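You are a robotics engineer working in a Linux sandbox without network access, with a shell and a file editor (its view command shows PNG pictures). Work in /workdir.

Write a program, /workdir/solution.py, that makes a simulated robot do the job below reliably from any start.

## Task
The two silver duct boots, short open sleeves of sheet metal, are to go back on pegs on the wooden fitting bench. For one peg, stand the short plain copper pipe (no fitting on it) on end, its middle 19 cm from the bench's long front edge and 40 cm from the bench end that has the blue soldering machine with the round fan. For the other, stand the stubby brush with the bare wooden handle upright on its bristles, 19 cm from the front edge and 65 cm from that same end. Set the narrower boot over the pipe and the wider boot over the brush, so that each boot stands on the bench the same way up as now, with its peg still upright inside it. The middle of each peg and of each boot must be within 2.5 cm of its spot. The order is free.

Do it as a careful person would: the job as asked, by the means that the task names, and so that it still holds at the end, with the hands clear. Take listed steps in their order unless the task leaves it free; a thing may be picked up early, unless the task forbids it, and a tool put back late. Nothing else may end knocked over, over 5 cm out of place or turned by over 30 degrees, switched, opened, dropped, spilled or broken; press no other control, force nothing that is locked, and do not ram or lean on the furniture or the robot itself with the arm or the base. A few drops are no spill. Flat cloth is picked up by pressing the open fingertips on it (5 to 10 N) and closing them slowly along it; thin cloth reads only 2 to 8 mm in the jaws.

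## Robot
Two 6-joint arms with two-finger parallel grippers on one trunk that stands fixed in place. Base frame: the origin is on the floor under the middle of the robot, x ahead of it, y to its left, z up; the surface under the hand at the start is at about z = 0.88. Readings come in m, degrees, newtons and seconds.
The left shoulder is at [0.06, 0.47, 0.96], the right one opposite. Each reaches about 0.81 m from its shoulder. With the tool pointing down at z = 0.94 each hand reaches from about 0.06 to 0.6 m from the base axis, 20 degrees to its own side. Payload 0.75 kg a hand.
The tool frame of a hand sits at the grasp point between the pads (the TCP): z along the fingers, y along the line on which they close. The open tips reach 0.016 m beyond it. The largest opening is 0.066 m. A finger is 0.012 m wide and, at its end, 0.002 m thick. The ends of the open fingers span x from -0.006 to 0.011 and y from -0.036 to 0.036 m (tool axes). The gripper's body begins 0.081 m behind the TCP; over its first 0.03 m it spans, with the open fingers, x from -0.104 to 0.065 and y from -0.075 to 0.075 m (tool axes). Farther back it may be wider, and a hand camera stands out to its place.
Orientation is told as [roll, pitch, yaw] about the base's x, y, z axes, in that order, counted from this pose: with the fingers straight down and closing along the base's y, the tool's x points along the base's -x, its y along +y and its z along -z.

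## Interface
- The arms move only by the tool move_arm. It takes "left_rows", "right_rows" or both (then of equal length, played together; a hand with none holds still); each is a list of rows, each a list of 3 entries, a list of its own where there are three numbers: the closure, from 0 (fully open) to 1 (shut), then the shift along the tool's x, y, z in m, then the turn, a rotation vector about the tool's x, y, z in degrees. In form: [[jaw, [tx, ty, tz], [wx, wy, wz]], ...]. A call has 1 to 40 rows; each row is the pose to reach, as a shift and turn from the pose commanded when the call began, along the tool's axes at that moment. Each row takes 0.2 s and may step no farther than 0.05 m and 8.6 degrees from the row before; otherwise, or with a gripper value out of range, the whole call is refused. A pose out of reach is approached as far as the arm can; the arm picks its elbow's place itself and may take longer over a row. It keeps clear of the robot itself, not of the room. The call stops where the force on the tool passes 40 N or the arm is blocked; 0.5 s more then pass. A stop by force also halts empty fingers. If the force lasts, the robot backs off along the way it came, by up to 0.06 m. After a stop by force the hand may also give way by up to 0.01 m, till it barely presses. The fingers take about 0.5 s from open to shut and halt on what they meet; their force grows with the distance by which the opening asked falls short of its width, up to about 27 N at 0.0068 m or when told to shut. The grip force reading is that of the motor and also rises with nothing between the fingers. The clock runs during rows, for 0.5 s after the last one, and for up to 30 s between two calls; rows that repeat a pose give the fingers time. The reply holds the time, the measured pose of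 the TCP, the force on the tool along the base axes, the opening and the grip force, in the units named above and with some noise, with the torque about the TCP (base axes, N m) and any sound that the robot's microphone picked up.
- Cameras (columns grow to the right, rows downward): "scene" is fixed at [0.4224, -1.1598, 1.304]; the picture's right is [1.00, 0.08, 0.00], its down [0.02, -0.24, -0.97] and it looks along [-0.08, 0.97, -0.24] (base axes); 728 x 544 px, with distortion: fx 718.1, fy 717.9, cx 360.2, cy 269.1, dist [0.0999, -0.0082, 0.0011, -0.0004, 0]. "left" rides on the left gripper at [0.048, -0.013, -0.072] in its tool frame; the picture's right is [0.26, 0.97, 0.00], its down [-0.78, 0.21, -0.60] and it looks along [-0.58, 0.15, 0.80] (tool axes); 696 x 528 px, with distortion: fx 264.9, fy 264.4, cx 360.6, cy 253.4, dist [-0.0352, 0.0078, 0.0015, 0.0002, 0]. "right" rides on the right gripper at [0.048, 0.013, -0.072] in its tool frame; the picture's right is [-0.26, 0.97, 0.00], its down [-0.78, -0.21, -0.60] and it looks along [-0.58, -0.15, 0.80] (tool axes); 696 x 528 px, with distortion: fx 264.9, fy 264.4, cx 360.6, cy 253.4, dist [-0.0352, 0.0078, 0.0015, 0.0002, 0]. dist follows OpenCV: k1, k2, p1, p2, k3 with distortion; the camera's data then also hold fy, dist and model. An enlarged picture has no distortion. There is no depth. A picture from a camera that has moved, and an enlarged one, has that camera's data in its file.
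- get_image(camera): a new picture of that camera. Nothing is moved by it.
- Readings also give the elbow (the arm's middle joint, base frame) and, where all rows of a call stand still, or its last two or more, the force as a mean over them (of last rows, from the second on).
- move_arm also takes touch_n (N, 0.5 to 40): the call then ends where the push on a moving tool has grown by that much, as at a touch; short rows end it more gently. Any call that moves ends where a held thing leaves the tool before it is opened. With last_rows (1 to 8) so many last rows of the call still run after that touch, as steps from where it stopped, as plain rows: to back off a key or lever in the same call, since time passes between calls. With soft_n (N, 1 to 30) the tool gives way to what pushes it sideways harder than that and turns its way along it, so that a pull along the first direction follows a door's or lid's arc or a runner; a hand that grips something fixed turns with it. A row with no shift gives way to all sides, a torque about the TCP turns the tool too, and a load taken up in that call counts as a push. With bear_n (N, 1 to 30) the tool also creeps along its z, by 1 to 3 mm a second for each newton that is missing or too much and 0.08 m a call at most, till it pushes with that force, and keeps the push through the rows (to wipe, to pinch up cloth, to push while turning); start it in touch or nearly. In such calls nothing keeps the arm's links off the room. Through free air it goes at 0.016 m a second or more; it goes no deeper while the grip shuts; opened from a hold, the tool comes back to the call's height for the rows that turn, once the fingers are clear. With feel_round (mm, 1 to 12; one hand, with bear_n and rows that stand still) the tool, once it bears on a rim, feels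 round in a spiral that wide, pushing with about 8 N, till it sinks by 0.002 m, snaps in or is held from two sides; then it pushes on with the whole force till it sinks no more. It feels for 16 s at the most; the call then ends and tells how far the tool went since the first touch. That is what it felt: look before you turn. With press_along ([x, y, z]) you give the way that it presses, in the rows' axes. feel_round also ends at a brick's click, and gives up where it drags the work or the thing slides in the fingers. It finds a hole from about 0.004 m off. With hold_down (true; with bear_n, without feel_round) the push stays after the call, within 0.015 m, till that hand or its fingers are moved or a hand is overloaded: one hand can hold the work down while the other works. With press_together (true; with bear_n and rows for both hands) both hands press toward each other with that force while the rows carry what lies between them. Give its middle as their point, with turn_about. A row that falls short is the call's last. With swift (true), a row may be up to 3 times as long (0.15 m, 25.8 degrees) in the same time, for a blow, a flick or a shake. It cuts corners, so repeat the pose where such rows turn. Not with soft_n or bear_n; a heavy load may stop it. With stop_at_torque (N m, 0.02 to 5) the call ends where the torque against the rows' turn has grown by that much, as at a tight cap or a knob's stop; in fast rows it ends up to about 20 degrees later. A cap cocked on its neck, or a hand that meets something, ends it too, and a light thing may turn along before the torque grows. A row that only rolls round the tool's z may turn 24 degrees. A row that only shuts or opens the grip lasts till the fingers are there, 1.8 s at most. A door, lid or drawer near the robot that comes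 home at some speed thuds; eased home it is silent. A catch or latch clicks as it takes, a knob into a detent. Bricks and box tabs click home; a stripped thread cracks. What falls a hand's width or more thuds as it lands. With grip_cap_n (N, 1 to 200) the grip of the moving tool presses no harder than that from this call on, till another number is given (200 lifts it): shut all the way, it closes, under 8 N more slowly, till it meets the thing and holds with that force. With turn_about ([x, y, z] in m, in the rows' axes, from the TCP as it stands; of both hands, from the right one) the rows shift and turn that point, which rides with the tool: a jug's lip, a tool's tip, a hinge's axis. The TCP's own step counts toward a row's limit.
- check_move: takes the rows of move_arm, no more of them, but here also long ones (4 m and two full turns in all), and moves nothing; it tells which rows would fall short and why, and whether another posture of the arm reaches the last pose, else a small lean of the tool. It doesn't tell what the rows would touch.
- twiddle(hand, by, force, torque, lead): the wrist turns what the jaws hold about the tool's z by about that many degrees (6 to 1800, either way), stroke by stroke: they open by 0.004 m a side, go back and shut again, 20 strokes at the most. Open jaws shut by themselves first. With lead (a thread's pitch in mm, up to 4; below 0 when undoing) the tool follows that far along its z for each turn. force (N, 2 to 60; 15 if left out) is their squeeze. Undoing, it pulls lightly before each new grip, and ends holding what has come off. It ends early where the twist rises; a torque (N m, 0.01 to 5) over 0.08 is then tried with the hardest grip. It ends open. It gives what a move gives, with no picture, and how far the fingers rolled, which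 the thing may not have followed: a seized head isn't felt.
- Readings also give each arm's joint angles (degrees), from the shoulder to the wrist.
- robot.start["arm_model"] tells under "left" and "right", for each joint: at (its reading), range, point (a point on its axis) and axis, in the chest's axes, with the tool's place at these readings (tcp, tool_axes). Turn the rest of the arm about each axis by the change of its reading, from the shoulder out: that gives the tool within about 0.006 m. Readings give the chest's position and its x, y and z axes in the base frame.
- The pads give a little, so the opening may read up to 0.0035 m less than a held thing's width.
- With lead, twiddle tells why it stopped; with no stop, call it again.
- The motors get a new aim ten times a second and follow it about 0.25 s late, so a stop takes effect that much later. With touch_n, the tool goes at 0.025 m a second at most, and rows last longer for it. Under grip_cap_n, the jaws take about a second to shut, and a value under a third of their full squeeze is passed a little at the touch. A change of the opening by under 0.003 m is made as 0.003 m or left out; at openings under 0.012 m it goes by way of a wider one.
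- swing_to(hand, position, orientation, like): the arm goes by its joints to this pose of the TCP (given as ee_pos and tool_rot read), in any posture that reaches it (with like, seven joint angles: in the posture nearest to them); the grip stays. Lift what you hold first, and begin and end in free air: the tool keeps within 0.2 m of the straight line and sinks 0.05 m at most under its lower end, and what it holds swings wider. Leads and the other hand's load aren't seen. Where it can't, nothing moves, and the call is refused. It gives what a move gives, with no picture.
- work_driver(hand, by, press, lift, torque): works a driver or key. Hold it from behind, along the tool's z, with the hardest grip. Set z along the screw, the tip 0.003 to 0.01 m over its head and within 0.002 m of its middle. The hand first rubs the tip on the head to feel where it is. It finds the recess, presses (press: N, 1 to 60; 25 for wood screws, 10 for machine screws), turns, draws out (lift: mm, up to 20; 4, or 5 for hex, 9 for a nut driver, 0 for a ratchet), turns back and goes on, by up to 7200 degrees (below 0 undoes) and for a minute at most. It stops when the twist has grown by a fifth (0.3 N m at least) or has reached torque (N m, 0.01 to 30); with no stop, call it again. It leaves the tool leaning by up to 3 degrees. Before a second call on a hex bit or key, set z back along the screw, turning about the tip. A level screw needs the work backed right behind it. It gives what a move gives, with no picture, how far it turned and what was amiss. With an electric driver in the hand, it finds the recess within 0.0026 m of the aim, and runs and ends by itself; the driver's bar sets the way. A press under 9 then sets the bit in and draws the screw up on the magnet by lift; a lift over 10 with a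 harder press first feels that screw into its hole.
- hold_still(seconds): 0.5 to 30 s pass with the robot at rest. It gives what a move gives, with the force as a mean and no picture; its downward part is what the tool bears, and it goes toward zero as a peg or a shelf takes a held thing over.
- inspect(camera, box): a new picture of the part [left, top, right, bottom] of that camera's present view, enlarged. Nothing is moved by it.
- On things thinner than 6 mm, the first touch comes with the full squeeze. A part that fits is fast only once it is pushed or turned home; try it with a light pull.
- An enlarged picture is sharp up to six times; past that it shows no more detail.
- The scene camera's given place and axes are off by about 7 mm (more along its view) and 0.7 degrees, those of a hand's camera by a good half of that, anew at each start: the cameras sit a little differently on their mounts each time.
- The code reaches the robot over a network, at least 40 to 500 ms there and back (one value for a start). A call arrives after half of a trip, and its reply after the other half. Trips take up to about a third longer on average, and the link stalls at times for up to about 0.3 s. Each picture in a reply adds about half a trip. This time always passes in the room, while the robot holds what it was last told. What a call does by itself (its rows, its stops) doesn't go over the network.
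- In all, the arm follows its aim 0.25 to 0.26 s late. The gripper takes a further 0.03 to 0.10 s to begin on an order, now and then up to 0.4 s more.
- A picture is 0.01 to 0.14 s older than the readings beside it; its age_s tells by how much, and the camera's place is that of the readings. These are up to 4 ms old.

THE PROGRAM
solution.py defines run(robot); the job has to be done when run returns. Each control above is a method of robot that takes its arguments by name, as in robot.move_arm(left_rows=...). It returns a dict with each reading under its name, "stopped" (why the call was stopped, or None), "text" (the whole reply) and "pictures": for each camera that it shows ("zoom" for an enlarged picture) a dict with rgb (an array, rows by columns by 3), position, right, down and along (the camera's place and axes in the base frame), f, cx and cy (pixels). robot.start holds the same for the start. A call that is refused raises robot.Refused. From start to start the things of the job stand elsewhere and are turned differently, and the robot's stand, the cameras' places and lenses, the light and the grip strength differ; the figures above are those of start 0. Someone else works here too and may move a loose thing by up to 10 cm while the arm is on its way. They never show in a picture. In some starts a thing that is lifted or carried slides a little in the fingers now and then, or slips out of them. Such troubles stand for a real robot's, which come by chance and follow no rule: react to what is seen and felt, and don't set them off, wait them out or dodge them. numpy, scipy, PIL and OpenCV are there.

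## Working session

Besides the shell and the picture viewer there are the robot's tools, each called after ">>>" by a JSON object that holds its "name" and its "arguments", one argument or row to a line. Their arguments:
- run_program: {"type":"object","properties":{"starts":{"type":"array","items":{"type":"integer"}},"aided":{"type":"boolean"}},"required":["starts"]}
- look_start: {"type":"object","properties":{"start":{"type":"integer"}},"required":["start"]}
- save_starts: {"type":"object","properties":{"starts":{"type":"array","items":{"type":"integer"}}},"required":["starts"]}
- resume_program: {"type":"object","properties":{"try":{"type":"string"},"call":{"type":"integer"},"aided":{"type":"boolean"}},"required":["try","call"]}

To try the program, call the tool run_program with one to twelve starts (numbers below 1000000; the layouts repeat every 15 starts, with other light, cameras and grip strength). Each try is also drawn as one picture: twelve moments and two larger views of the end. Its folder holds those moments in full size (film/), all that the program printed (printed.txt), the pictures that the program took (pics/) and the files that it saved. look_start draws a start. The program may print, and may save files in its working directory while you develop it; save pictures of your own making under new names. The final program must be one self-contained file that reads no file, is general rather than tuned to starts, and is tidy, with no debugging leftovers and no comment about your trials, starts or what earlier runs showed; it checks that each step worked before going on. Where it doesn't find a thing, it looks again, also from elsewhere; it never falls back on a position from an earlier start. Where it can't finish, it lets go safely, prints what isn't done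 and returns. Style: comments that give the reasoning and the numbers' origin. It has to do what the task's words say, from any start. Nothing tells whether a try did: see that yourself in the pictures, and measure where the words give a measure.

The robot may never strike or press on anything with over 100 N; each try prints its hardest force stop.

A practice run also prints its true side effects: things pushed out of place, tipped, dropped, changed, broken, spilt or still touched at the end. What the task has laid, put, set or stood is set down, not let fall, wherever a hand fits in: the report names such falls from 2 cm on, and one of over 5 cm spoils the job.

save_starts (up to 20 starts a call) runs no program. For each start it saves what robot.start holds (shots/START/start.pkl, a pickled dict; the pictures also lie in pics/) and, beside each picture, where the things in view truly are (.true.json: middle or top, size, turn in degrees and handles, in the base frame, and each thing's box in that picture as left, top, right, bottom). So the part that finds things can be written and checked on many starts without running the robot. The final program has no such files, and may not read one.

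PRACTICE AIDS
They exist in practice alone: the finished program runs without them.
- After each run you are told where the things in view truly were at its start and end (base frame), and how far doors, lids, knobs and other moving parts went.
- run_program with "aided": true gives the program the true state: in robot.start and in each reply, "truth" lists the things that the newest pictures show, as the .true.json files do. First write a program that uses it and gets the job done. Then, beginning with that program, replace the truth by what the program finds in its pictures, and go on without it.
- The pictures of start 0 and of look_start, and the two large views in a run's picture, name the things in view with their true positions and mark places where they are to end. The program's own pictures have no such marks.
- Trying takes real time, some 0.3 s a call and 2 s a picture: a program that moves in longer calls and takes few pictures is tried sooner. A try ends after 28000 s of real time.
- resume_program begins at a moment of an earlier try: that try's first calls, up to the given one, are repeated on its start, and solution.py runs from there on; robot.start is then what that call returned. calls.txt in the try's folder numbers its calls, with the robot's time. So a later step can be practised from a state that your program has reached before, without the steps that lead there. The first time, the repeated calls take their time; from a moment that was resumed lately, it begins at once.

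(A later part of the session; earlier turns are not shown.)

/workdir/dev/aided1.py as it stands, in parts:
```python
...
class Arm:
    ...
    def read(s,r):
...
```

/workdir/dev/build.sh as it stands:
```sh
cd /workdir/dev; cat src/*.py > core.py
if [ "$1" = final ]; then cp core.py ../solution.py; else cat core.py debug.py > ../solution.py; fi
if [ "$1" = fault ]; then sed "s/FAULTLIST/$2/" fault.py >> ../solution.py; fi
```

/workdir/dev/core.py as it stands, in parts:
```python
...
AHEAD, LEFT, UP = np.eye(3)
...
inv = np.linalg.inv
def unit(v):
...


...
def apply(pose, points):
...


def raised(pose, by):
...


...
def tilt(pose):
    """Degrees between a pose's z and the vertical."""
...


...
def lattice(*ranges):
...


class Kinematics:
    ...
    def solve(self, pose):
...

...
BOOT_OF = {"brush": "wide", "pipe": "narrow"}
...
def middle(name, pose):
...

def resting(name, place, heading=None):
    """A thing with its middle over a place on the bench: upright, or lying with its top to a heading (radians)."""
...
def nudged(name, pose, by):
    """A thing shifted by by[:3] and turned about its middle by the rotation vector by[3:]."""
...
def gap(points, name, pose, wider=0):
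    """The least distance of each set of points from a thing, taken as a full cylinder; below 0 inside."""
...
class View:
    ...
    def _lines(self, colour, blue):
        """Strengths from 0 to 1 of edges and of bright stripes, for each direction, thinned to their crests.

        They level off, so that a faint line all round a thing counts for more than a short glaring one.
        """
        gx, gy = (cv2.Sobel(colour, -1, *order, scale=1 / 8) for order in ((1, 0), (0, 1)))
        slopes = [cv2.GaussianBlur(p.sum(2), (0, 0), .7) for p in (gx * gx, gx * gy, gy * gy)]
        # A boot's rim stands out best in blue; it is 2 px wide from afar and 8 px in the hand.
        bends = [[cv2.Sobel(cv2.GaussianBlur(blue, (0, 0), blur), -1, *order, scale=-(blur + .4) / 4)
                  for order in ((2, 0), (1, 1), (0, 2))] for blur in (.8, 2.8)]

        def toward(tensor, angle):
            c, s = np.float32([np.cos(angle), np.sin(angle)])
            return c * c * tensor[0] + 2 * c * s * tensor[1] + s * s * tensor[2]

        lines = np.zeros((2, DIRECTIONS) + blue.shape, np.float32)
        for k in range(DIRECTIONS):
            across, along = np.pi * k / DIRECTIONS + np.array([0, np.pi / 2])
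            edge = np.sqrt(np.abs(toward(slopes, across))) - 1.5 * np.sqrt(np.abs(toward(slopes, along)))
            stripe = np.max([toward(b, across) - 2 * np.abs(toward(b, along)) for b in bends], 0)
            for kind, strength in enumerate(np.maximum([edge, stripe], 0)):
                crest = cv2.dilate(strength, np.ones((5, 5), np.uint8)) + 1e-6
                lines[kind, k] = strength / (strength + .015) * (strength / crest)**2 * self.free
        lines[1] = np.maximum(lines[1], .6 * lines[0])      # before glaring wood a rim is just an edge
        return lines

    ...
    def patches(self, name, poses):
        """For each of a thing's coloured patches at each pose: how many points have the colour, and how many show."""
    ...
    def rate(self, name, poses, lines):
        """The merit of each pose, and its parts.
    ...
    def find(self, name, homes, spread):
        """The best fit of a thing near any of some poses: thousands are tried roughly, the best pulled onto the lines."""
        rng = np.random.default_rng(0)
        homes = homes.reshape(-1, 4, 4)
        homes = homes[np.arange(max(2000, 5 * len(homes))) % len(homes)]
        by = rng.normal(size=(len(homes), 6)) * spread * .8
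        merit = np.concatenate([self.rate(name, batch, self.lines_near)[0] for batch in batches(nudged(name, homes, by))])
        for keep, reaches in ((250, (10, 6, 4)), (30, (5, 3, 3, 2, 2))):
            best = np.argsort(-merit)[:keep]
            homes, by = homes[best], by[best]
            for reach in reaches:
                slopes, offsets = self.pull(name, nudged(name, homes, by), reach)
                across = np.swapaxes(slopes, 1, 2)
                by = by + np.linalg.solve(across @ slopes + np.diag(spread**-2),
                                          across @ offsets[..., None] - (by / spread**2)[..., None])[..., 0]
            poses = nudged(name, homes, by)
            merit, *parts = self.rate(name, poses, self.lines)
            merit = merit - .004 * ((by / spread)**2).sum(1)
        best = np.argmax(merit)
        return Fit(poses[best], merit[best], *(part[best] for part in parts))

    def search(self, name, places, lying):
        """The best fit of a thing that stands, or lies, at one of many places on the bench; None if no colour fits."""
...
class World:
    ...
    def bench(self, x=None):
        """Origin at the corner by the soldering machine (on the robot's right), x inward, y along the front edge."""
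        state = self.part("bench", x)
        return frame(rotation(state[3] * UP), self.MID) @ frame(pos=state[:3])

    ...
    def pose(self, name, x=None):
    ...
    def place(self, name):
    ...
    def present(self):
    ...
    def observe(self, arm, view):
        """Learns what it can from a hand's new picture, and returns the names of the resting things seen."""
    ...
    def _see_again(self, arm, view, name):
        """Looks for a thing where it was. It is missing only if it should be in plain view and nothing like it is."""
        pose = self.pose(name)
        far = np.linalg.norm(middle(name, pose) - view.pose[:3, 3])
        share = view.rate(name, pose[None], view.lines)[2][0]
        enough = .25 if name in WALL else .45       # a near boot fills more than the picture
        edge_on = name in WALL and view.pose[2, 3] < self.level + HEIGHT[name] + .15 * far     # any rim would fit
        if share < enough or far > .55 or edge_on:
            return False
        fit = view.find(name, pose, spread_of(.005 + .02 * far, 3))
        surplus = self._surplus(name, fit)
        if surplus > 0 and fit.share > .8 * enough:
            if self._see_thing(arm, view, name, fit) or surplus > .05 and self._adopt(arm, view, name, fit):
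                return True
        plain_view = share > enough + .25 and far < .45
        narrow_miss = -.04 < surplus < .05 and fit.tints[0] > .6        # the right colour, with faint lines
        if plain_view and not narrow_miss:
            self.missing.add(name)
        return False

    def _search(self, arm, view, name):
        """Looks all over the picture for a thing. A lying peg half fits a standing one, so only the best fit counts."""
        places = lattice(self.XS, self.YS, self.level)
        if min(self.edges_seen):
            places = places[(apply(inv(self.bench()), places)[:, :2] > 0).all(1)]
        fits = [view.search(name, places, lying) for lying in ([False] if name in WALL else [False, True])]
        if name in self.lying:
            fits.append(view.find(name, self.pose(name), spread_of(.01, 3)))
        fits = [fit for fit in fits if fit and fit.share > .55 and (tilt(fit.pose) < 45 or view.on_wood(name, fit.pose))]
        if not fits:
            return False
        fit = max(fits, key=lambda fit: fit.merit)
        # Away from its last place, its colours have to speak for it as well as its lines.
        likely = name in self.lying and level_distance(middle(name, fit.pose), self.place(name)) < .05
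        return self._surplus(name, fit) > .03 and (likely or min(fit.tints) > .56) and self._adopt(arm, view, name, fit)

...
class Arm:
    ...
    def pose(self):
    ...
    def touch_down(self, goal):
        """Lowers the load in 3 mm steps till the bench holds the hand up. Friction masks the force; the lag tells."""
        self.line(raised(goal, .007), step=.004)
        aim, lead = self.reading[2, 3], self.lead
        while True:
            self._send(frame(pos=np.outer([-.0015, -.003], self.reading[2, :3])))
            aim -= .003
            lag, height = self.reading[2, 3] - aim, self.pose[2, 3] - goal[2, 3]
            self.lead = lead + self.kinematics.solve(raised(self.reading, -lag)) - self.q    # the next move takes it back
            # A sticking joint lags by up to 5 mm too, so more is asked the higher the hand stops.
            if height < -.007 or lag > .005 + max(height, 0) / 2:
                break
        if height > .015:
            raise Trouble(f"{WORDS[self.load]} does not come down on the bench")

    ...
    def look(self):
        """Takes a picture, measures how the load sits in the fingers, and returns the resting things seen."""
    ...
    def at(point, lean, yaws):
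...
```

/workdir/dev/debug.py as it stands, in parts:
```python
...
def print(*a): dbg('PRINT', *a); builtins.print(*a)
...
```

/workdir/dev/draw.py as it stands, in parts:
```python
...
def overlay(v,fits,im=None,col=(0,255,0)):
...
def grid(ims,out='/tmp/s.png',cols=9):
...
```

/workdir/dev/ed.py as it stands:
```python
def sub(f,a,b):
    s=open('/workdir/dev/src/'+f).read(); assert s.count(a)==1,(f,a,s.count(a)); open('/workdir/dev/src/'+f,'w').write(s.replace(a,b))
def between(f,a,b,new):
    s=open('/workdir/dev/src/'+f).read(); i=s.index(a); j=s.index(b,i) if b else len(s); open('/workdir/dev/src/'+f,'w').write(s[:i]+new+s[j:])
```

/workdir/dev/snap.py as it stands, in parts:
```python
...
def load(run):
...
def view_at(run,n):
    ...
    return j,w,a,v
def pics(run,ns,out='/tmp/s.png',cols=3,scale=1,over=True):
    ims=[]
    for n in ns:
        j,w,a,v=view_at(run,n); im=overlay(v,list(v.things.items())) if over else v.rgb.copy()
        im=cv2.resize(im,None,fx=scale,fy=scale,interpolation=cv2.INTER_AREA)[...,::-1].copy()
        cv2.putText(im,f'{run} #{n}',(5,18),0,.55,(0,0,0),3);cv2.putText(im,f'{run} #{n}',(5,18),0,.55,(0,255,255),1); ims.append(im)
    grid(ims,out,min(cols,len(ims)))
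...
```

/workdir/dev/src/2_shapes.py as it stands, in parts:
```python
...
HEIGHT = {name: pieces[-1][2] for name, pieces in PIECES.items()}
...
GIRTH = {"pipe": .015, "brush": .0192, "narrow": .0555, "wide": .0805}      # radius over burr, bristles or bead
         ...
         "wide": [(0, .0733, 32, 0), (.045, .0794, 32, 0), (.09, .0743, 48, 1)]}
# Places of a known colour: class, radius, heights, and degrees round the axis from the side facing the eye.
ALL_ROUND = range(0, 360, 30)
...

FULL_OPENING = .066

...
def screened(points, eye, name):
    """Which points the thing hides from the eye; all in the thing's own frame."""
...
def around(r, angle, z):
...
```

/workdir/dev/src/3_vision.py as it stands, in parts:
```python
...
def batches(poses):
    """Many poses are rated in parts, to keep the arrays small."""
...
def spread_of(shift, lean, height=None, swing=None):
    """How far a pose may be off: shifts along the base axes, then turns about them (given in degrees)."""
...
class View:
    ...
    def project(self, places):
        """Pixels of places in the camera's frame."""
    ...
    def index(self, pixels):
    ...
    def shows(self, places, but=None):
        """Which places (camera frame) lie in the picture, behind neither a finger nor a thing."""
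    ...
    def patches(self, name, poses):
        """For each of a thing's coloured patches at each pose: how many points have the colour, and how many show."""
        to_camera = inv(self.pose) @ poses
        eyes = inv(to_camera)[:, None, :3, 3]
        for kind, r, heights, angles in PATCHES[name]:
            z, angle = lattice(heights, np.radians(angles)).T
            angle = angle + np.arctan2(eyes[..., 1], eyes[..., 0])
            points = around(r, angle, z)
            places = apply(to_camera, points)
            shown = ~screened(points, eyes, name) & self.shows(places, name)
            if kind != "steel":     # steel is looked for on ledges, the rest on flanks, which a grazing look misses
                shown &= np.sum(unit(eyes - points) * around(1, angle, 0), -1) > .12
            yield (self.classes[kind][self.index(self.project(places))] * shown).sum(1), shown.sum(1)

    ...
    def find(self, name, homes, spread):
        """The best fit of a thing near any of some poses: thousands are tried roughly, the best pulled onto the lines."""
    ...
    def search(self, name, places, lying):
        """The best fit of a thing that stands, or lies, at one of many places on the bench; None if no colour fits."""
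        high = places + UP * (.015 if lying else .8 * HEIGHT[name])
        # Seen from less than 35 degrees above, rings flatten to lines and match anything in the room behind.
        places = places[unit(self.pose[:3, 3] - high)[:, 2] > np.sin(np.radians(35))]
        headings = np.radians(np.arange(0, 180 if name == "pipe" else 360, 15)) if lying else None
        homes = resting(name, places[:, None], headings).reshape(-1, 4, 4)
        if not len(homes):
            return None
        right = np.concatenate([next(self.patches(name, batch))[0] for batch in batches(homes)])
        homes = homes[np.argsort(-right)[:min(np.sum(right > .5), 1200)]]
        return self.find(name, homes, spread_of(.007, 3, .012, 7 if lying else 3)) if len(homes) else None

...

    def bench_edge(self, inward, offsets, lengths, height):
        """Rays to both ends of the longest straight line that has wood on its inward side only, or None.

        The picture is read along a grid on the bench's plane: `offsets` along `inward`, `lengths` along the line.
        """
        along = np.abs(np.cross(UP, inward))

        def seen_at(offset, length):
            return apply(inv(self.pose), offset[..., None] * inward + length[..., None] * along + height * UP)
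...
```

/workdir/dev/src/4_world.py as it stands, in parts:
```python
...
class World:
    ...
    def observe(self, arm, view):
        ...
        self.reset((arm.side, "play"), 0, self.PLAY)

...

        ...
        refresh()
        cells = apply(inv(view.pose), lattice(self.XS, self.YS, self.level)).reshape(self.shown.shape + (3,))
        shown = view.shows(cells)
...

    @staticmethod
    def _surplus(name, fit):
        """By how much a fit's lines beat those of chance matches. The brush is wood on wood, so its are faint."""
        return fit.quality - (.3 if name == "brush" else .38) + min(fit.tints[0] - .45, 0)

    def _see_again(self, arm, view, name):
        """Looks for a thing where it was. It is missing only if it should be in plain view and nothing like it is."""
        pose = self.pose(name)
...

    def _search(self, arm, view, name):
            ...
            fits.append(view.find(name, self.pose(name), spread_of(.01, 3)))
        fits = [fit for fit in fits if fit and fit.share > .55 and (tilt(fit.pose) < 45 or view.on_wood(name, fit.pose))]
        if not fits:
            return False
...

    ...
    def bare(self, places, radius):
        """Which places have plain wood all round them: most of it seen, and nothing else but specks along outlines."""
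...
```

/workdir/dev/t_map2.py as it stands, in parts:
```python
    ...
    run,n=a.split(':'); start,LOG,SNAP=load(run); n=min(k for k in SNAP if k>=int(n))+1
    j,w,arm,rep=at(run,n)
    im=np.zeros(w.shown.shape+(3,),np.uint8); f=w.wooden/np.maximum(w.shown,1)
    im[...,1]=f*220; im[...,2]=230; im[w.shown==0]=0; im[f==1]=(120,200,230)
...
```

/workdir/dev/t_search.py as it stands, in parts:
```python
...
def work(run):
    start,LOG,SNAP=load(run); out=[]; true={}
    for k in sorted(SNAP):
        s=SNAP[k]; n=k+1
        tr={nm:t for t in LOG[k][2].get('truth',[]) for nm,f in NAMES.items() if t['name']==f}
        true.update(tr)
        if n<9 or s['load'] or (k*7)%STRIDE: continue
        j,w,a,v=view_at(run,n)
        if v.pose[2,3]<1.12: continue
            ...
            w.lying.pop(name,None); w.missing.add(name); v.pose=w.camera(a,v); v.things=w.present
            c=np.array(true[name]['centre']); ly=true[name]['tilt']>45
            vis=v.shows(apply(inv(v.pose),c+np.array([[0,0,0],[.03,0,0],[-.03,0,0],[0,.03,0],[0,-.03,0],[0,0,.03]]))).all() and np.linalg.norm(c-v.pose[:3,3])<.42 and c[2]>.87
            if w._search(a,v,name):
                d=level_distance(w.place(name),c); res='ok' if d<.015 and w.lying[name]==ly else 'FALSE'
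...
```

```bash
cd /workdir/dev; kill -- -$(cat /tmp/bash_jobs.1000/9dd3711ed5b7/pid); sed -i "s/ly=true\[name\]\['tilt'\]>45/ly=45<true[name]['tilt']<135/; s/if n<9 or/if n<13 or/; s/'NP',4/'NP',2/" t_search.py
python3 - <<'E'
from ed import *
between('2_shapes.py','# Places of a known colour','FULL_OPENING','''

def flank(radius, *heights):
    """Spots on the side that faces the eye: radius, angle from the eye's side, height, and the normal's rise."""
    return lattice(radius, np.radians([-35, 0, 35]), heights, 0)


def ledge(radius, height):
    return lattice(radius, np.radians(np.arange(0, 360, 30)), height, 1)


# Places of a known colour. Steel mirrors the wood unless it faces up: a ledge does if upright, a flank if lying.
PATCHES = {"pipe": {"copper": flank(.0134, .01, .03, .055, .08, .1)},
           "brush": {"handle": flank(.0123, .045, .06, .075),
                     "steel": np.vstack([ledge(.0133, .0345), flank(.0155, .024, .028, .032)])},
           "narrow": {"steel": ledge(.0491, .09)},
           "wide": {"steel": ledge(.0743, .09)}}

''')
between('3_vision.py','        for kind, r, heights, angles in PATCHES','            yield (self.classes','''        for kind, spots in PATCHES[name].items():
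            r, angle, z, rise = spots.T
            angle = angle + np.arctan2(eyes[..., 1], eyes[..., 0])
            points, normals = around(r, angle, z), around(1 - rise, angle, rise)
            places = apply(to_camera, points)
            shown = ~screened(points, eyes, name) & self.shows(places, name)
            shown &= np.sum(unit(eyes - points) * normals, -1) > .12       # a grazing look misses the colour
            if kind == "steel":
                shown &= np.sum(normals * poses[:, None, 2, :3], -1) > .5
''')
between('3_vision.py','        homes = homes[np.argsort(-right)','    def bench_edge','''        homes = homes[np.argsort(-right)[:np.sum(right > .5)]]
        if lying and len(homes):
            homes = np.concatenate([batch[self.on_wood(name, batch)] for batch in batches(homes)])
        return self.find(name, homes[:1200], spread_of(.007, 3, .012, 7 if lying else 3)) if len(homes) else None

    def on_wood(self, name, poses):
        """At which poses a lying peg would have bare wood all round it, which tells it from cables in their tray."""
        side, along = lattice([-1, 1], np.linspace(-.015, HEIGHT[name] + .015, 10)).T[..., None]
        foot, axis = poses[:, None, :3, 3], poses[:, None, :3, 2]
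        places = apply(inv(self.pose), foot + along * axis + side * (GIRTH[name] + .012) * np.cross(UP, axis))
        shown = self.shows(places, name)
        return np.sum(shown & self.wooden[self.index(self.project(places))], 1) > .75 * shown.sum(1)

''')
sub('4_world.py','''        fits = [fit for fit in fits if fit and fit.share > .55 and (tilt(fit.pose) < 45 or view.on_wood(name, fit.pose))]
''','''        fits = [fit for fit in fits if fit and fit.share > .55]
''')
E
sh build.sh; time timeout 570 python3 t_search.py 2 014_start74 014_start70 013_start60 013_start62
```

```text
('brush', 'lying', 'hidden') 19
('brush', 'lying', 'miss') 6
('brush', 'lying', 'ok') 5
('brush', 'standing', 'hidden') 13
('brush', 'standing', 'ok') 17
('pipe', 'lying', 'hidden') 32
('pipe', 'lying', 'miss') 2
('pipe', 'lying', 'ok') 9
('pipe', 'standing', 'hidden') 9
('pipe', 'standing', 'miss') 1
('pipe', 'standing', 'ok') 7
['ps70:119', 'pl74:33', 'bl74:33', 'bl74:39', 'pl74:49', 'bl74:49', 'bl74:89', 'bl74:129', 'bl74:169']
real	1m37.453s
user	2m14.384s
sys	0m3.205s
```

```bash
cd /workdir/dev; cat > t1.py <<'E'
from snap import *
run='014_start74'
start,LOG,SNAP=load(run)
ims=[]
for n in (33,39,49,89,190,194):
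    j,w,a,v=view_at(run,n); v.things=w.present; name='brush'
    places=lattice(w.XS,w.YS,w.level); places=places[(apply(inv(w.bench()),places)[:,:2]>0).all(1)]
    f=v.search(name,places,True)
    homes=resting(name,np.array([[.305,.058,w.level]])[:,None],np.radians(np.arange(0,360,15))).reshape(-1,4,4)
    g=v.find(name,homes,spread_of(.007,3,.012,7))
    print(n,*[f"m{x.merit:.2f} q{x.quality:.2f} s{x.share:.2f} t{x.tints} {middle(name,x.pose)*1000} |" for x in (f,g) if x], [p for p in v.patches(name,g.pose[None])], v.on_wood(name,g.pose[None]))
    c=v.project(apply(inv(v.pose),middle(name,g.pose)[None]))[0].astype(int); y0,x0=max(c[1]-70,0),max(c[0]-70,0)
    cr=lambda im: cv2.resize(im[y0:y0+140,x0:x0+140],None,fx=2,fy=2)
    ims+= [cr(overlay(v,[(name,g.pose)]))[...,::-1].copy(), cr(np.dstack([v.classes['steel'],v.classes['handle'],v.classes['handle']])*255).astype(np.uint8)]
grid(ims,'/tmp/s.png',6)
E
python3 t1.py
```

```text
33 m0.11 q0.32 s0.99 t[0.7  0.89] [304.18  59.6  889.99] | m0.12 q0.32 s0.99 t[0.7  0.89] [304.12  59.61 890.05] | [(array([6.76], dtype=float32), array([9])), (array([9.], dtype=float32), array([9]))] [ True]
39 m0.12 q0.40 s0.40 t[0.74 0.55] [277.85  82.99 890.14] | m0.10 q0.32 s0.70 t[0.74 0.89] [303.12  59.46 892.29] | [(array([7.2], dtype=float32), array([9])), (array([9.], dtype=float32), array([9]))] [ True]
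49 m0.14 q0.58 s0.15 t[0.59 0.55] [ 300.34 -173.11  894.51] | m0.12 q0.32 s0.99 t[0.74 0.89] [303.18  59.23 895.94] | [(array([7.22], dtype=float32), array([9])), (array([9.], dtype=float32), array([9]))] [ True]
89 m0.16 q0.44 s0.50 t[0.61 0.55] [ 307.57 -170.6   898.61] | m0.13 q0.33 s0.99 t[0.74 0.89] [305.17  58.43 893.48] | [(array([7.29], dtype=float32), array([9])), (array([9.], dtype=float32), array([9]))] [ True]
190 m0.13 q0.35 s0.99 t[0.76 0.85] [306.69  59.71 891.08] | m0.13 q0.34 s0.99 t[0.76 0.85] [306.2   59.2  892.29] | [(array([7.48], dtype=float32), array([9])), (array([6.], dtype=float32), array([6]))] [ True]
194 m0.24 q0.45 s0.96 t[0.69 0.89] [306.41  56.82 891.93] | m0.24 q0.45 s0.96 t[0.69 0.89] [306.42  56.89 891.94] | [(array([6.65], dtype=float32), array([9])), (array([9.], dtype=float32), array([9]))] [ True]
```

View /tmp/s.png

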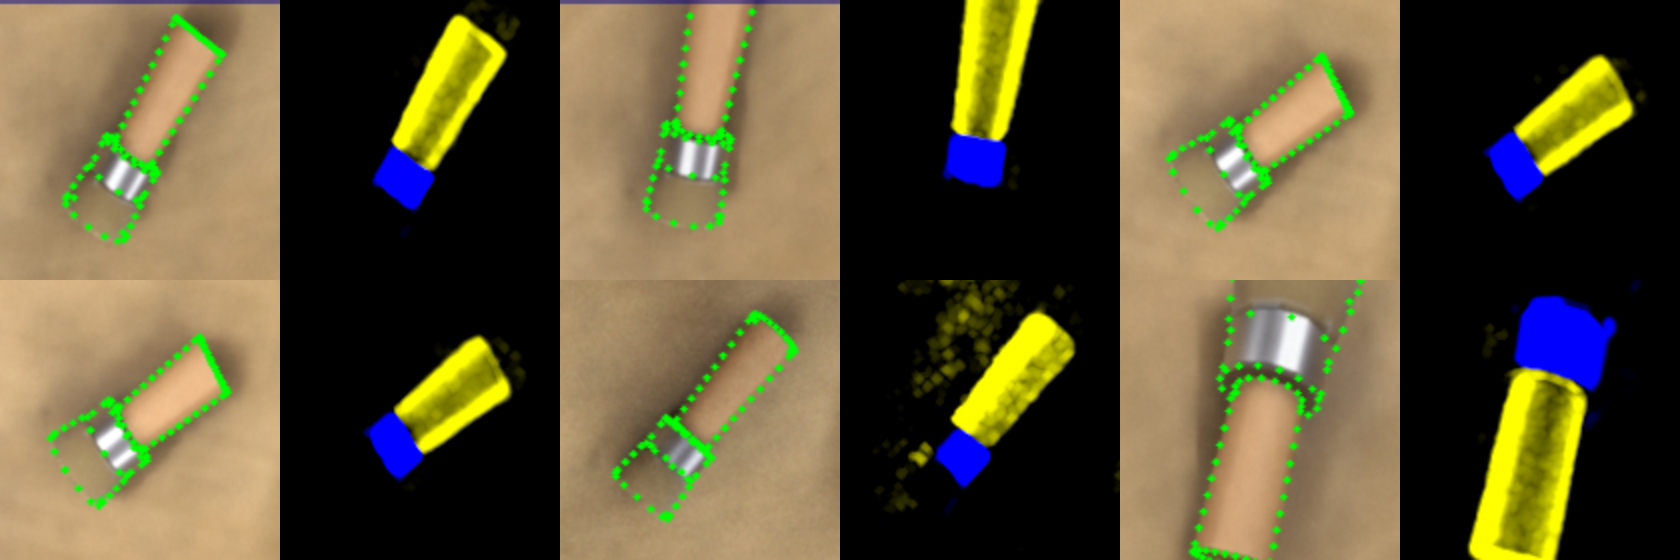

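```bash
cd /workdir/dev; python3 - <<'E'
from ed import *
sub('3_vision.py','''        right = np.concatenate([next(self.patches(name, batch))[0] for batch in batches(homes)])
''','''        right = np.concatenate([np.min([n for n, _ in self.patches(name, batch)], 0) for batch in batches(homes)])
''')
between('4_world.py','''        """By how much a fit's lines''','    def _see_again','''        """By how much a fit's lines beat those of chance matches. The brush is wood on wood, so its are faint."""
        chance = .38 if name != "brush" else .3 if tilt(fit.pose) < 45 else .25
        return fit.quality - chance + min(fit.tints[0] - .45, 0)

''')
E
sh build.sh; time timeout 570 python3 t_search.py 1 014_start74 014_start70 013_start60 013_start62
```

```text
013_start62 65 brush false [ 406. -214.  876.] True [388.  74. 922.] False
013_start62 133 brush false [542. 336. 876.] True [388.  74. 922.] False
014_start74 53 brush false [540. 596. 878.] True [301.  59. 896.] True
014_start70 121 brush false [ 207. -317.  879.] True [394.  68. 922.] False
014_start74 91 brush false [529. 563. 878.] True [301.  59. 896.] True
014_start74 93 brush false [542. 598. 878.] True [301.  59. 896.] True
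014_start74 133 brush false [543. 598. 878.] True [301.  59. 896.] True
014_start74 173 brush false [542. 597. 878.] True [301.  59. 896.] True
('brush', 'lying', 'FALSE') 5
('brush', 'lying', 'hidden') 43
('brush', 'lying', 'miss') 6
('brush', 'lying', 'ok') 19
('brush', 'standing', 'FALSE') 3
('brush', 'standing', 'hidden') 15
('brush', 'standing', 'ok') 28
('pipe', 'lying', 'hidden') 65
('pipe', 'lying', 'miss') 2
('pipe', 'lying', 'ok') 23
('pipe', 'standing', 'hidden') 11
('pipe', 'standing', 'miss') 1
('pipe', 'standing', 'ok') 17
['bl70:38', 'ps70:119', 'pl74:33', 'bl74:33', 'pl74:49', 'bl74:49', 'bl74:89', 'bl74:129', 'bl74:176']
real	4m12.213s
user	5m27.642s
sys	0m6.268s
```

```bash
cd /workdir/dev; cat > t1.py <<'E'
from snap import *
import sys
ims=[]
for arg in sys.argv[2:]:
    run,n=arg.split(':'); run=glob.glob(f'/workdir/runs/01[0-9]_start{run}')[-1].split('/')[-1]; n=int(n); name=sys.argv[1]
    j,w,a,v=view_at(run,n); w.lying.pop(name,None); v.things=w.present
    places=lattice(w.XS,w.YS,w.level); places=places[(apply(inv(w.bench()),places)[:,:2]>0).all(1)]
    fs=[x for x in (v.search(name,places,l) for l in (False,True)) if x]
    print(arg,*[f"m{x.merit:.2f} q{x.quality:.2f} s{x.share:.2f} t{x.tints} {(middle(name,x.pose)*1000).round()} tilt {tilt(x.pose):.0f}|" for x in fs])
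    if not fs: continue
    g=max(fs,key=lambda f:f.merit)
    c=v.project(apply(inv(v.pose),middle(name,g.pose)[None]))[0].astype(int); y0,x0=np.clip(c[1]-70,0,388),np.clip(c[0]-70,0,556)
    cr=lambda im: cv2.resize(im[y0:y0+140,x0:x0+140],None,fx=2,fy=2)
    ims+= [cr(overlay(v,[(name,g.pose)]))[...,::-1].copy()]
grid(ims,'/tmp/s.png',6)
E
python3 t1.py brush 62:65 62:133 74:53 70:121 74:91 74:93 70:38 74:33 74:49 74:89 74:176
```

```text
62:65 m0.18 q0.47 s0.46 t[0.66 0.61] [ 382. -209.  916.] tilt 3| m0.07 q0.28 s0.75 t[0.86 0.78] [ 390. -212.  889.] tilt 94|
62:133 m-0.04 q0.22 s0.77 t[0.42 0.42] [525. 311. 926.] tilt 4| m0.10 q0.32 s0.65 t[0.67 0.73] [547. 336. 890.] tilt 94|
74:53 m-0.06 q0.18 s0.99 t[0.46 0.59] [562. 571. 922.] tilt 3| m0.07 q0.28 s0.99 t[0.87 0.57] [528. 583. 909.] tilt 93|
70:121 m0.04 q0.31 s0.85 t[0.4  0.39] [ 263. -343.  921.] tilt 4| m0.18 q0.43 s0.78 t[0.58 0.79] [ 208. -316.  894.] tilt 92|
74:91 m-0.07 q0.05 s0.17 t[0.55 0.53] [588.  96. 918.] tilt 0| m0.07 q0.31 s0.86 t[0.48 0.55] [513. 589. 900.] tilt 95|
74:93 m-0.04 q0.19 s0.99 t[0.49 0.53] [562. 570. 924.] tilt 3| m0.09 q0.30 s0.99 t[0.85 0.65] [532. 587. 906.] tilt 95|
70:38 m-0.07 q0.25 s0.90 t[0.25 0.39] [264. 177. 923.] tilt 4| m0.16 q0.38 s0.99 t[0.51 0.76] [351.  54. 893.] tilt 95|
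74:33 m-0.04 q0.16 s0.30 t[0.55 0.58] [548. 178. 939.] tilt 0| m0.11 q0.33 s0.99 t[0.71 0.89] [303.  59. 894.] tilt 95|
74:49 m0.01 q0.22 s0.90 t[0.54 0.77] [530. 241. 917.] tilt 2| m0.14 q0.38 s0.73 t[0.64 0.52] [ 333. -173.  897.] tilt 93|
74:89 m0.00 q0.21 s0.94 t[0.61 0.77] [519. 232. 927.] tilt 3| m0.13 q0.40 s0.49 t[0.55 0.55] [ 362. -182.  884.] tilt 94|
74:176 m-0.15 q0.15 s0.99 t[0.3  0.89] [526.  85. 925.] tilt 1| m0.07 q0.28 s0.99 t[0.8  0.85] [306.  60. 891.] tilt 94|
```

View /tmp/s.png

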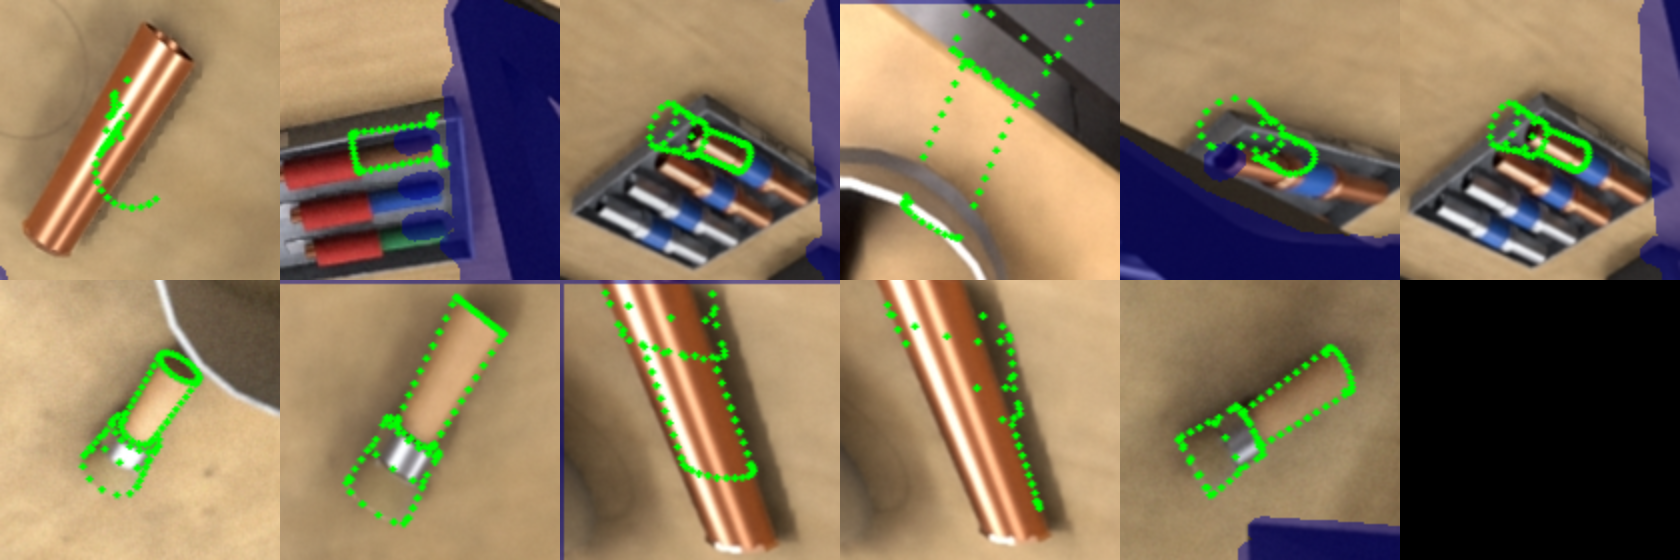

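```bash
cd /workdir/dev; python3 - <<'E'
from ed import *
between('3_vision.py','''        if lying and len(homes):''','    def on_wood','''        if lying and len(homes):
            homes = np.concatenate([batch[self.on_wood(name, batch)] for batch in batches(homes)])
        fit = self.find(name, homes[:1200], spread_of(.007, 3, .012, 7 if lying else 3)) if len(homes) else None
        return fit if fit and (not lying or self.on_wood(name, fit.pose[None])[0]) else None

''')
sub('3_vision.py','''        return np.sum(shown & self.wooden[self.index(self.project(places))], 1) > .75 * shown.sum(1)
''','''        wooden = np.sum(shown & self.wooden[self.index(self.project(places))], 1)
        return (wooden > .85 * shown.sum(1)) & (wooden > len(side) / 2)
''')
s=open('t_search.py').read()
s=s.replace("if w._search(a,v,name):","if name in w.observe(a,v):")
open('t_search.py','w').write(s)
E
sh build.sh; time timeout 575 python3 t_search.py 1 014_start74 014_start70 013_start60 013_start62
```

```text
('brush', 'lying', 'hidden') 47
('brush', 'lying', 'miss') 7
('brush', 'lying', 'ok') 19
('brush', 'standing', 'hidden') 18
('brush', 'standing', 'ok') 28
('pipe', 'lying', 'hidden') 64
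('pipe', 'lying', 'miss') 2
('pipe', 'lying', 'ok') 24
('pipe', 'standing', 'hidden') 11
('pipe', 'standing', 'miss') 1
('pipe', 'standing', 'ok') 17
['bl70:32', 'bl70:38', 'ps70:119', 'pl74:33', 'pl74:49', 'bl74:49', 'bl74:89', 'bl74:129', 'bl74:169', 'bl74:176']
real	8m37.644s
user	10m40.074s
sys	0m7.886s
```

```bash
cd /workdir/dev; python3 - <<'E'
from ed import *
sub('4_world.py','''        fits = [view.search(name, places, lying) for''','''        for peg in BOOT_OF.keys() & self.present.keys() if name in BOOT_OF else ():     # the pegs are alike in colour
            places = places[gap(places[:, None], peg, self.pose(peg)) > .015]
        fits = [view.search(name, places, lying) for''')
E
sh build.sh; cat > t2.py <<'E'
from snap import *
import sys
for arg in sys.argv[2:]:
    run,n=arg.split(':'); run=glob.glob(f'/workdir/runs/01[0-9]_start{run}')[-1].split('/')[-1]; n=int(n); name=sys.argv[1]
    j,w,a,v=view_at(run,n); w.lying.pop(name,None); w.missing.add(name)
    print(arg, w.observe(a,v), w.place(name) if name in w.lying else None)
E
python3 t2.py brush 70:32 70:38 74:49 74:89 74:129 74:176; awk 'length>120{print FILENAME": "FNR": "length}' src/*.py; python3 -m pyflakes core.py 2>&1 | head
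```

```text
70:32 {'brush', 'pipe', 'wide'} [0.35 0.05 0.88]
70:38 {'pipe', 'wide'} None
74:49 {'pipe', 'wide'} None
74:89 {'brush', 'pipe', 'wide'} [0.3  0.06 0.88]
74:129 {'brush', 'pipe', 'wide'} [0.31 0.06 0.88]
74:176 {'narrow', 'pipe'} None
src/3_vision.py: 172: 122
src/3_vision.py: 177: 122
src/5_arm.py: 120: 122
python3.13: No module named pyflakes
```

```bash
cd /workdir/dev; python3 - <<'E'
from ed import *
between('4_world.py','''        cells = apply(inv(view.pose), lattice(self.XS''','''    @staticmethod
    def _surplus''','''        self._map_wood(view)
        return seen

    def _map_wood(self, view):
        """Counts each cell in view as wood or not. Under a thing, and 1 cm round it, the bench can only be bare."""
        cells = lattice(self.XS, self.YS, self.level).reshape(self.shown.shape + (3,))
        under = np.any([gap(cells[..., None, :], *thing) < .01 for thing in self.present.items()], 0)
        cells = apply(inv(view.pose), cells)
        shown = view.shows(cells)
        self.shown += under | shown
        self.wooden += under | shown & view.wooden[view.index(view.project(cells))]

''')
s=open('t_map2.py').read()
s=s.replace("    j,w,arm,rep=at(run,n)\n","""    S=W=0
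    for k in sorted(SNAP):
        if k>=n: break
        j,w,arm,rep=at(run,k+1); w.shown*=0; w.wooden*=0; arm.look(); S=S+w.shown; W=W+w.wooden
    w.shown,w.wooden=S,W
""")
open('t_map2.py','w').write(s)
E
sh build.sh; time python3 t_map2.py 014_start70:34 014_start74:11 014_start72:11 014_start75:11 013_start60:11 013_start61:11
```

```text
real	1m30.656s
user	1m28.135s
sys	0m2.003s
```

View /tmp/s.png

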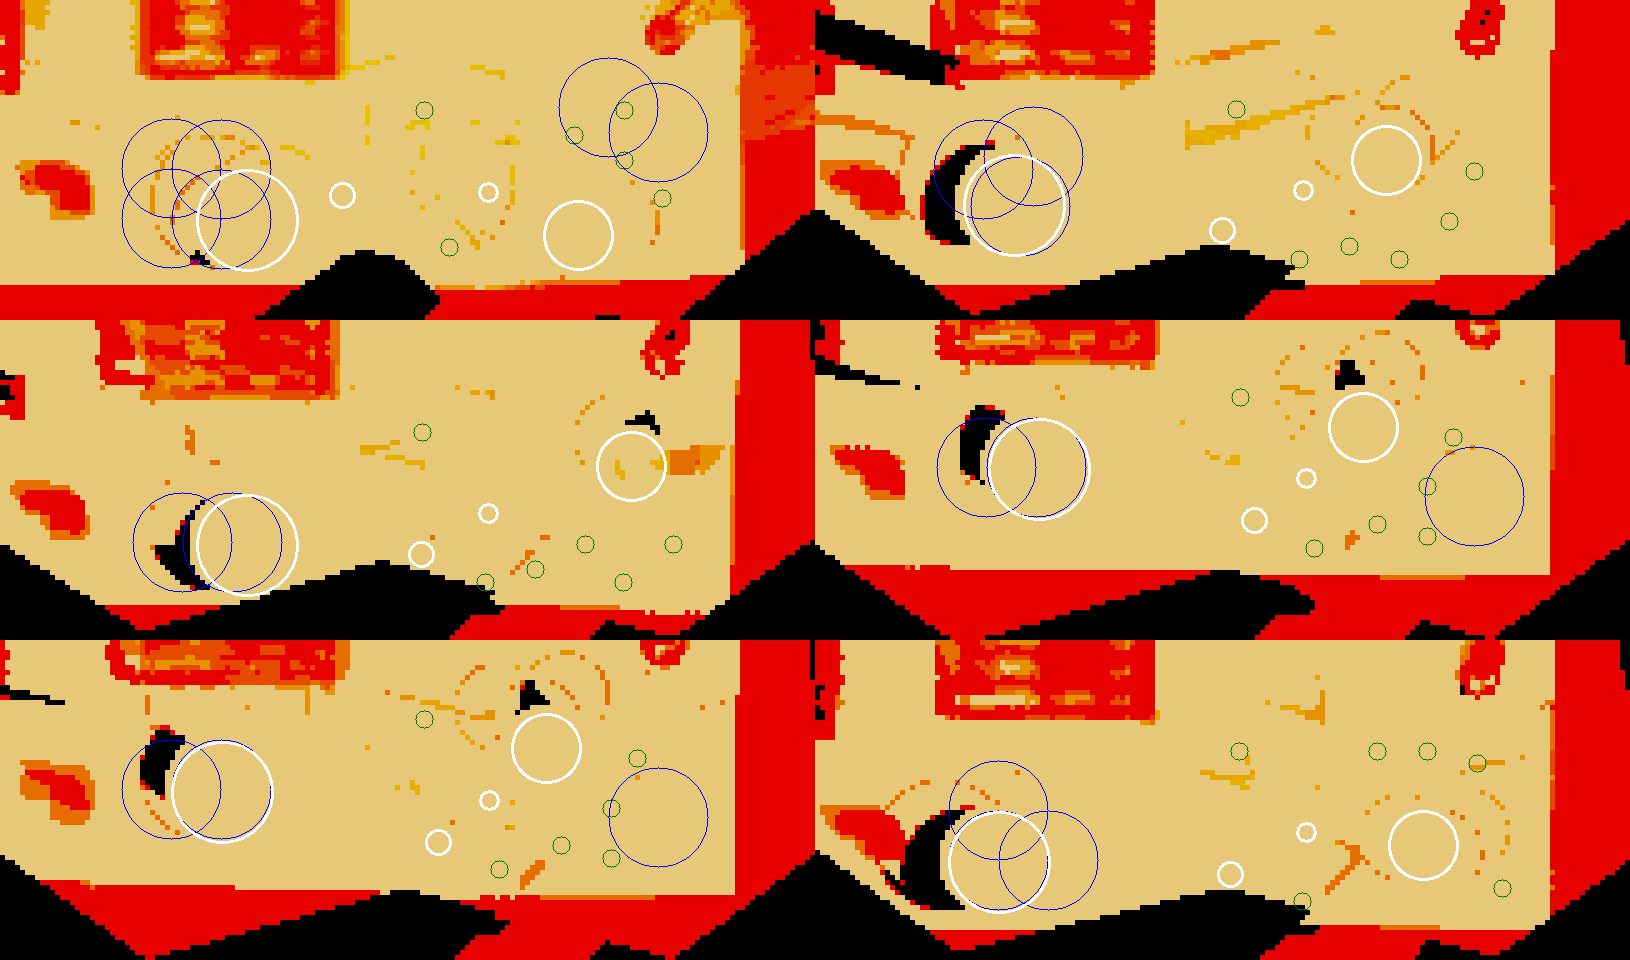

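```bash
cd /workdir/dev; python3 - <<'E'
from ed import *
sub('3_vision.py','''        """The best fit of a thing near any of some poses: thousands are tried roughly, the best pulled onto the lines."""
''','''        """The best fit of a thing near some poses: thousands are tried roughly, the best pulled onto the lines."""
''')
sub('3_vision.py','''        merit = np.concatenate([self.rate(name, batch, self.lines_near)[0] for batch in batches(nudged(name, homes, by))])
        for keep, reaches in ((250, (10, 6, 4)), (30, (5, 3, 3, 2, 2))):
''','''        poses = nudged(name, homes, by)
        merit = np.concatenate([self.rate(name, batch, self.lines_near)[0] for batch in batches(poses)])
        for keep, reaches in ((250, (10, 6, 4)), (30, (5, 3, 3, 2, 2))):    # ever fewer poses, ever nearer lines
''')
sub('3_vision.py','''            merit = merit - .004 * ((by / spread)**2).sum(1)
''','''            merit = merit - .004 * ((by / spread)**2).sum(1)        # of about equal fits, the less strained one wins
''')
sub('3_vision.py','''        They level off, so that a faint line all round a thing counts for more than a short glaring one.
''','''        They level off beyond a step of 1.5 % a pixel, about that of wood against wood, so that a faint line all
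        round a thing counts for more than a short glaring one.
''')
sub('4_world.py','''        fit = view.find(name, pose, spread_of(.005 + .02 * far, 3))
''','''        fit = view.find(name, pose, spread_of(.005 + .02 * far, 3))     # the camera's aim is known to a degree
''')
sub('4_world.py','''        if share < enough or far > .55 or edge_on:
''','''        if share < enough or far > .55 or edge_on:      # beyond 0.55 m a peg is under 13 px thick
''')
sub('5_arm.py','''            self.lead = lead + self.kinematics.solve(raised(self.reading, -lag)) - self.q    # the next move takes it back
''','''            self.lead = lead + self.kinematics.solve(raised(self.reading, -lag)) - self.q   # undone by the next move
''')
sub('4_world.py','''        """Origin at the corner by the soldering machine (on the robot's right), x inward, y along the front edge."""
''','''        """Origin at the front corner by the soldering machine, x inward, y along the front edge.

        The robot faces the front edge and has the machine's end on its right; how far off both are is measured.
        """
''')
E
sh build.sh; awk 'length>120{print FILENAME": "FNR": "length}' src/*.py; cat t_plan.py | head -50; python3 - <<'E'
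import ast,re
src=open('/workdir/dev/core.py').read(); t=ast.parse(src)
names=set()
for n in ast.walk(t):
    if isinstance(n,(ast.FunctionDef,ast.ClassDef)): names.add(n.name)
    if isinstance(n,ast.Name) and isinstance(n.ctx,ast.Store): names.add(n.id)
    if isinstance(n,ast.Attribute) and isinstance(n.ctx,ast.Store): names.add(n.attr)
    if isinstance(n,ast.arg): names.add(n.arg)
print([n for n in names if len(re.findall(r'\b'+n+r'\b',src))<2])
E
```

```text
from offline import *
import sys
def solve(j,w):
    out=[]
    while j.undone() and len(out)<10:
        try: m=j.plan(j.undone()[0])
        except Trouble as t: return out+['FAIL '+str(t)]
        g=m.goals[0]; out.append(f'{m.name}:{m.arm.side[0]}{m.cost:.1f}'+('~' if len(m.goals)==1 else '' if level_distance(g[:3,3],w.spot(m.name))<.02 else '*')); w.put(m.name,g); j.moved.append(m.name)
    return out+(['FAIL loop'] if j.undone() else [])
rng=np.random.default_rng(int(sys.argv[1])); N=int(sys.argv[2]); bad=0; lens=[]
for k in range(N):
    s=k%15; j,w=setup(s); w.missing=set(); w.edges_seen=[2,2]
    w.bare=lambda p,r: ~((apply(inv(w.bench()),p)[:,0]>.325-r)&(apply(inv(w.bench()),p)[:,1]>.64-r))
    for n in rng.choice(ORDER,rng.integers(1,3),replace=False):
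        for _ in range(99):
            a=rng.uniform(0,7); p=w.place(n)+rng.uniform(.03,.1)*np.array([np.cos(a),np.sin(a),0])
            if n in BOOT_OF and rng.random()<.4: p=p-w.place(n)+w.spot(n)
            P=resting(n,p,np.array(rng.uniform(0,7)) if n=='pipe' or n=='brush' and rng.random()<.7 else None)
            if p[0]>w.bench()[0,3]+min(GIRTH[n]+.03,.06) and all(gap(apply(P,hull(n)),o,Q)>.005 and gap(apply(Q,hull(o)),n,P)>.005 for o,Q in w.things.items() if o!=n): w.put(n,P); break
    st={n:np.r_[w.part(n)[:2],np.degrees(w.part(n)[2])/1000 if w.lying[n] else np.nan]*1000//1 for n in ORDER}
    out=solve(j,w); lens.append(len(out))
    if 'FAIL' in out[-1] or len(out)>6 or max(float(o.split(':')[1][1:].strip('*~')) for o in out)>8: bad+='FAIL' in out[-1]; print(s,*out,*([st] if 'FAIL' in out[-1] else []),flush=True)
print('bad',bad,'of',N,np.bincount(lens))
['run']
```

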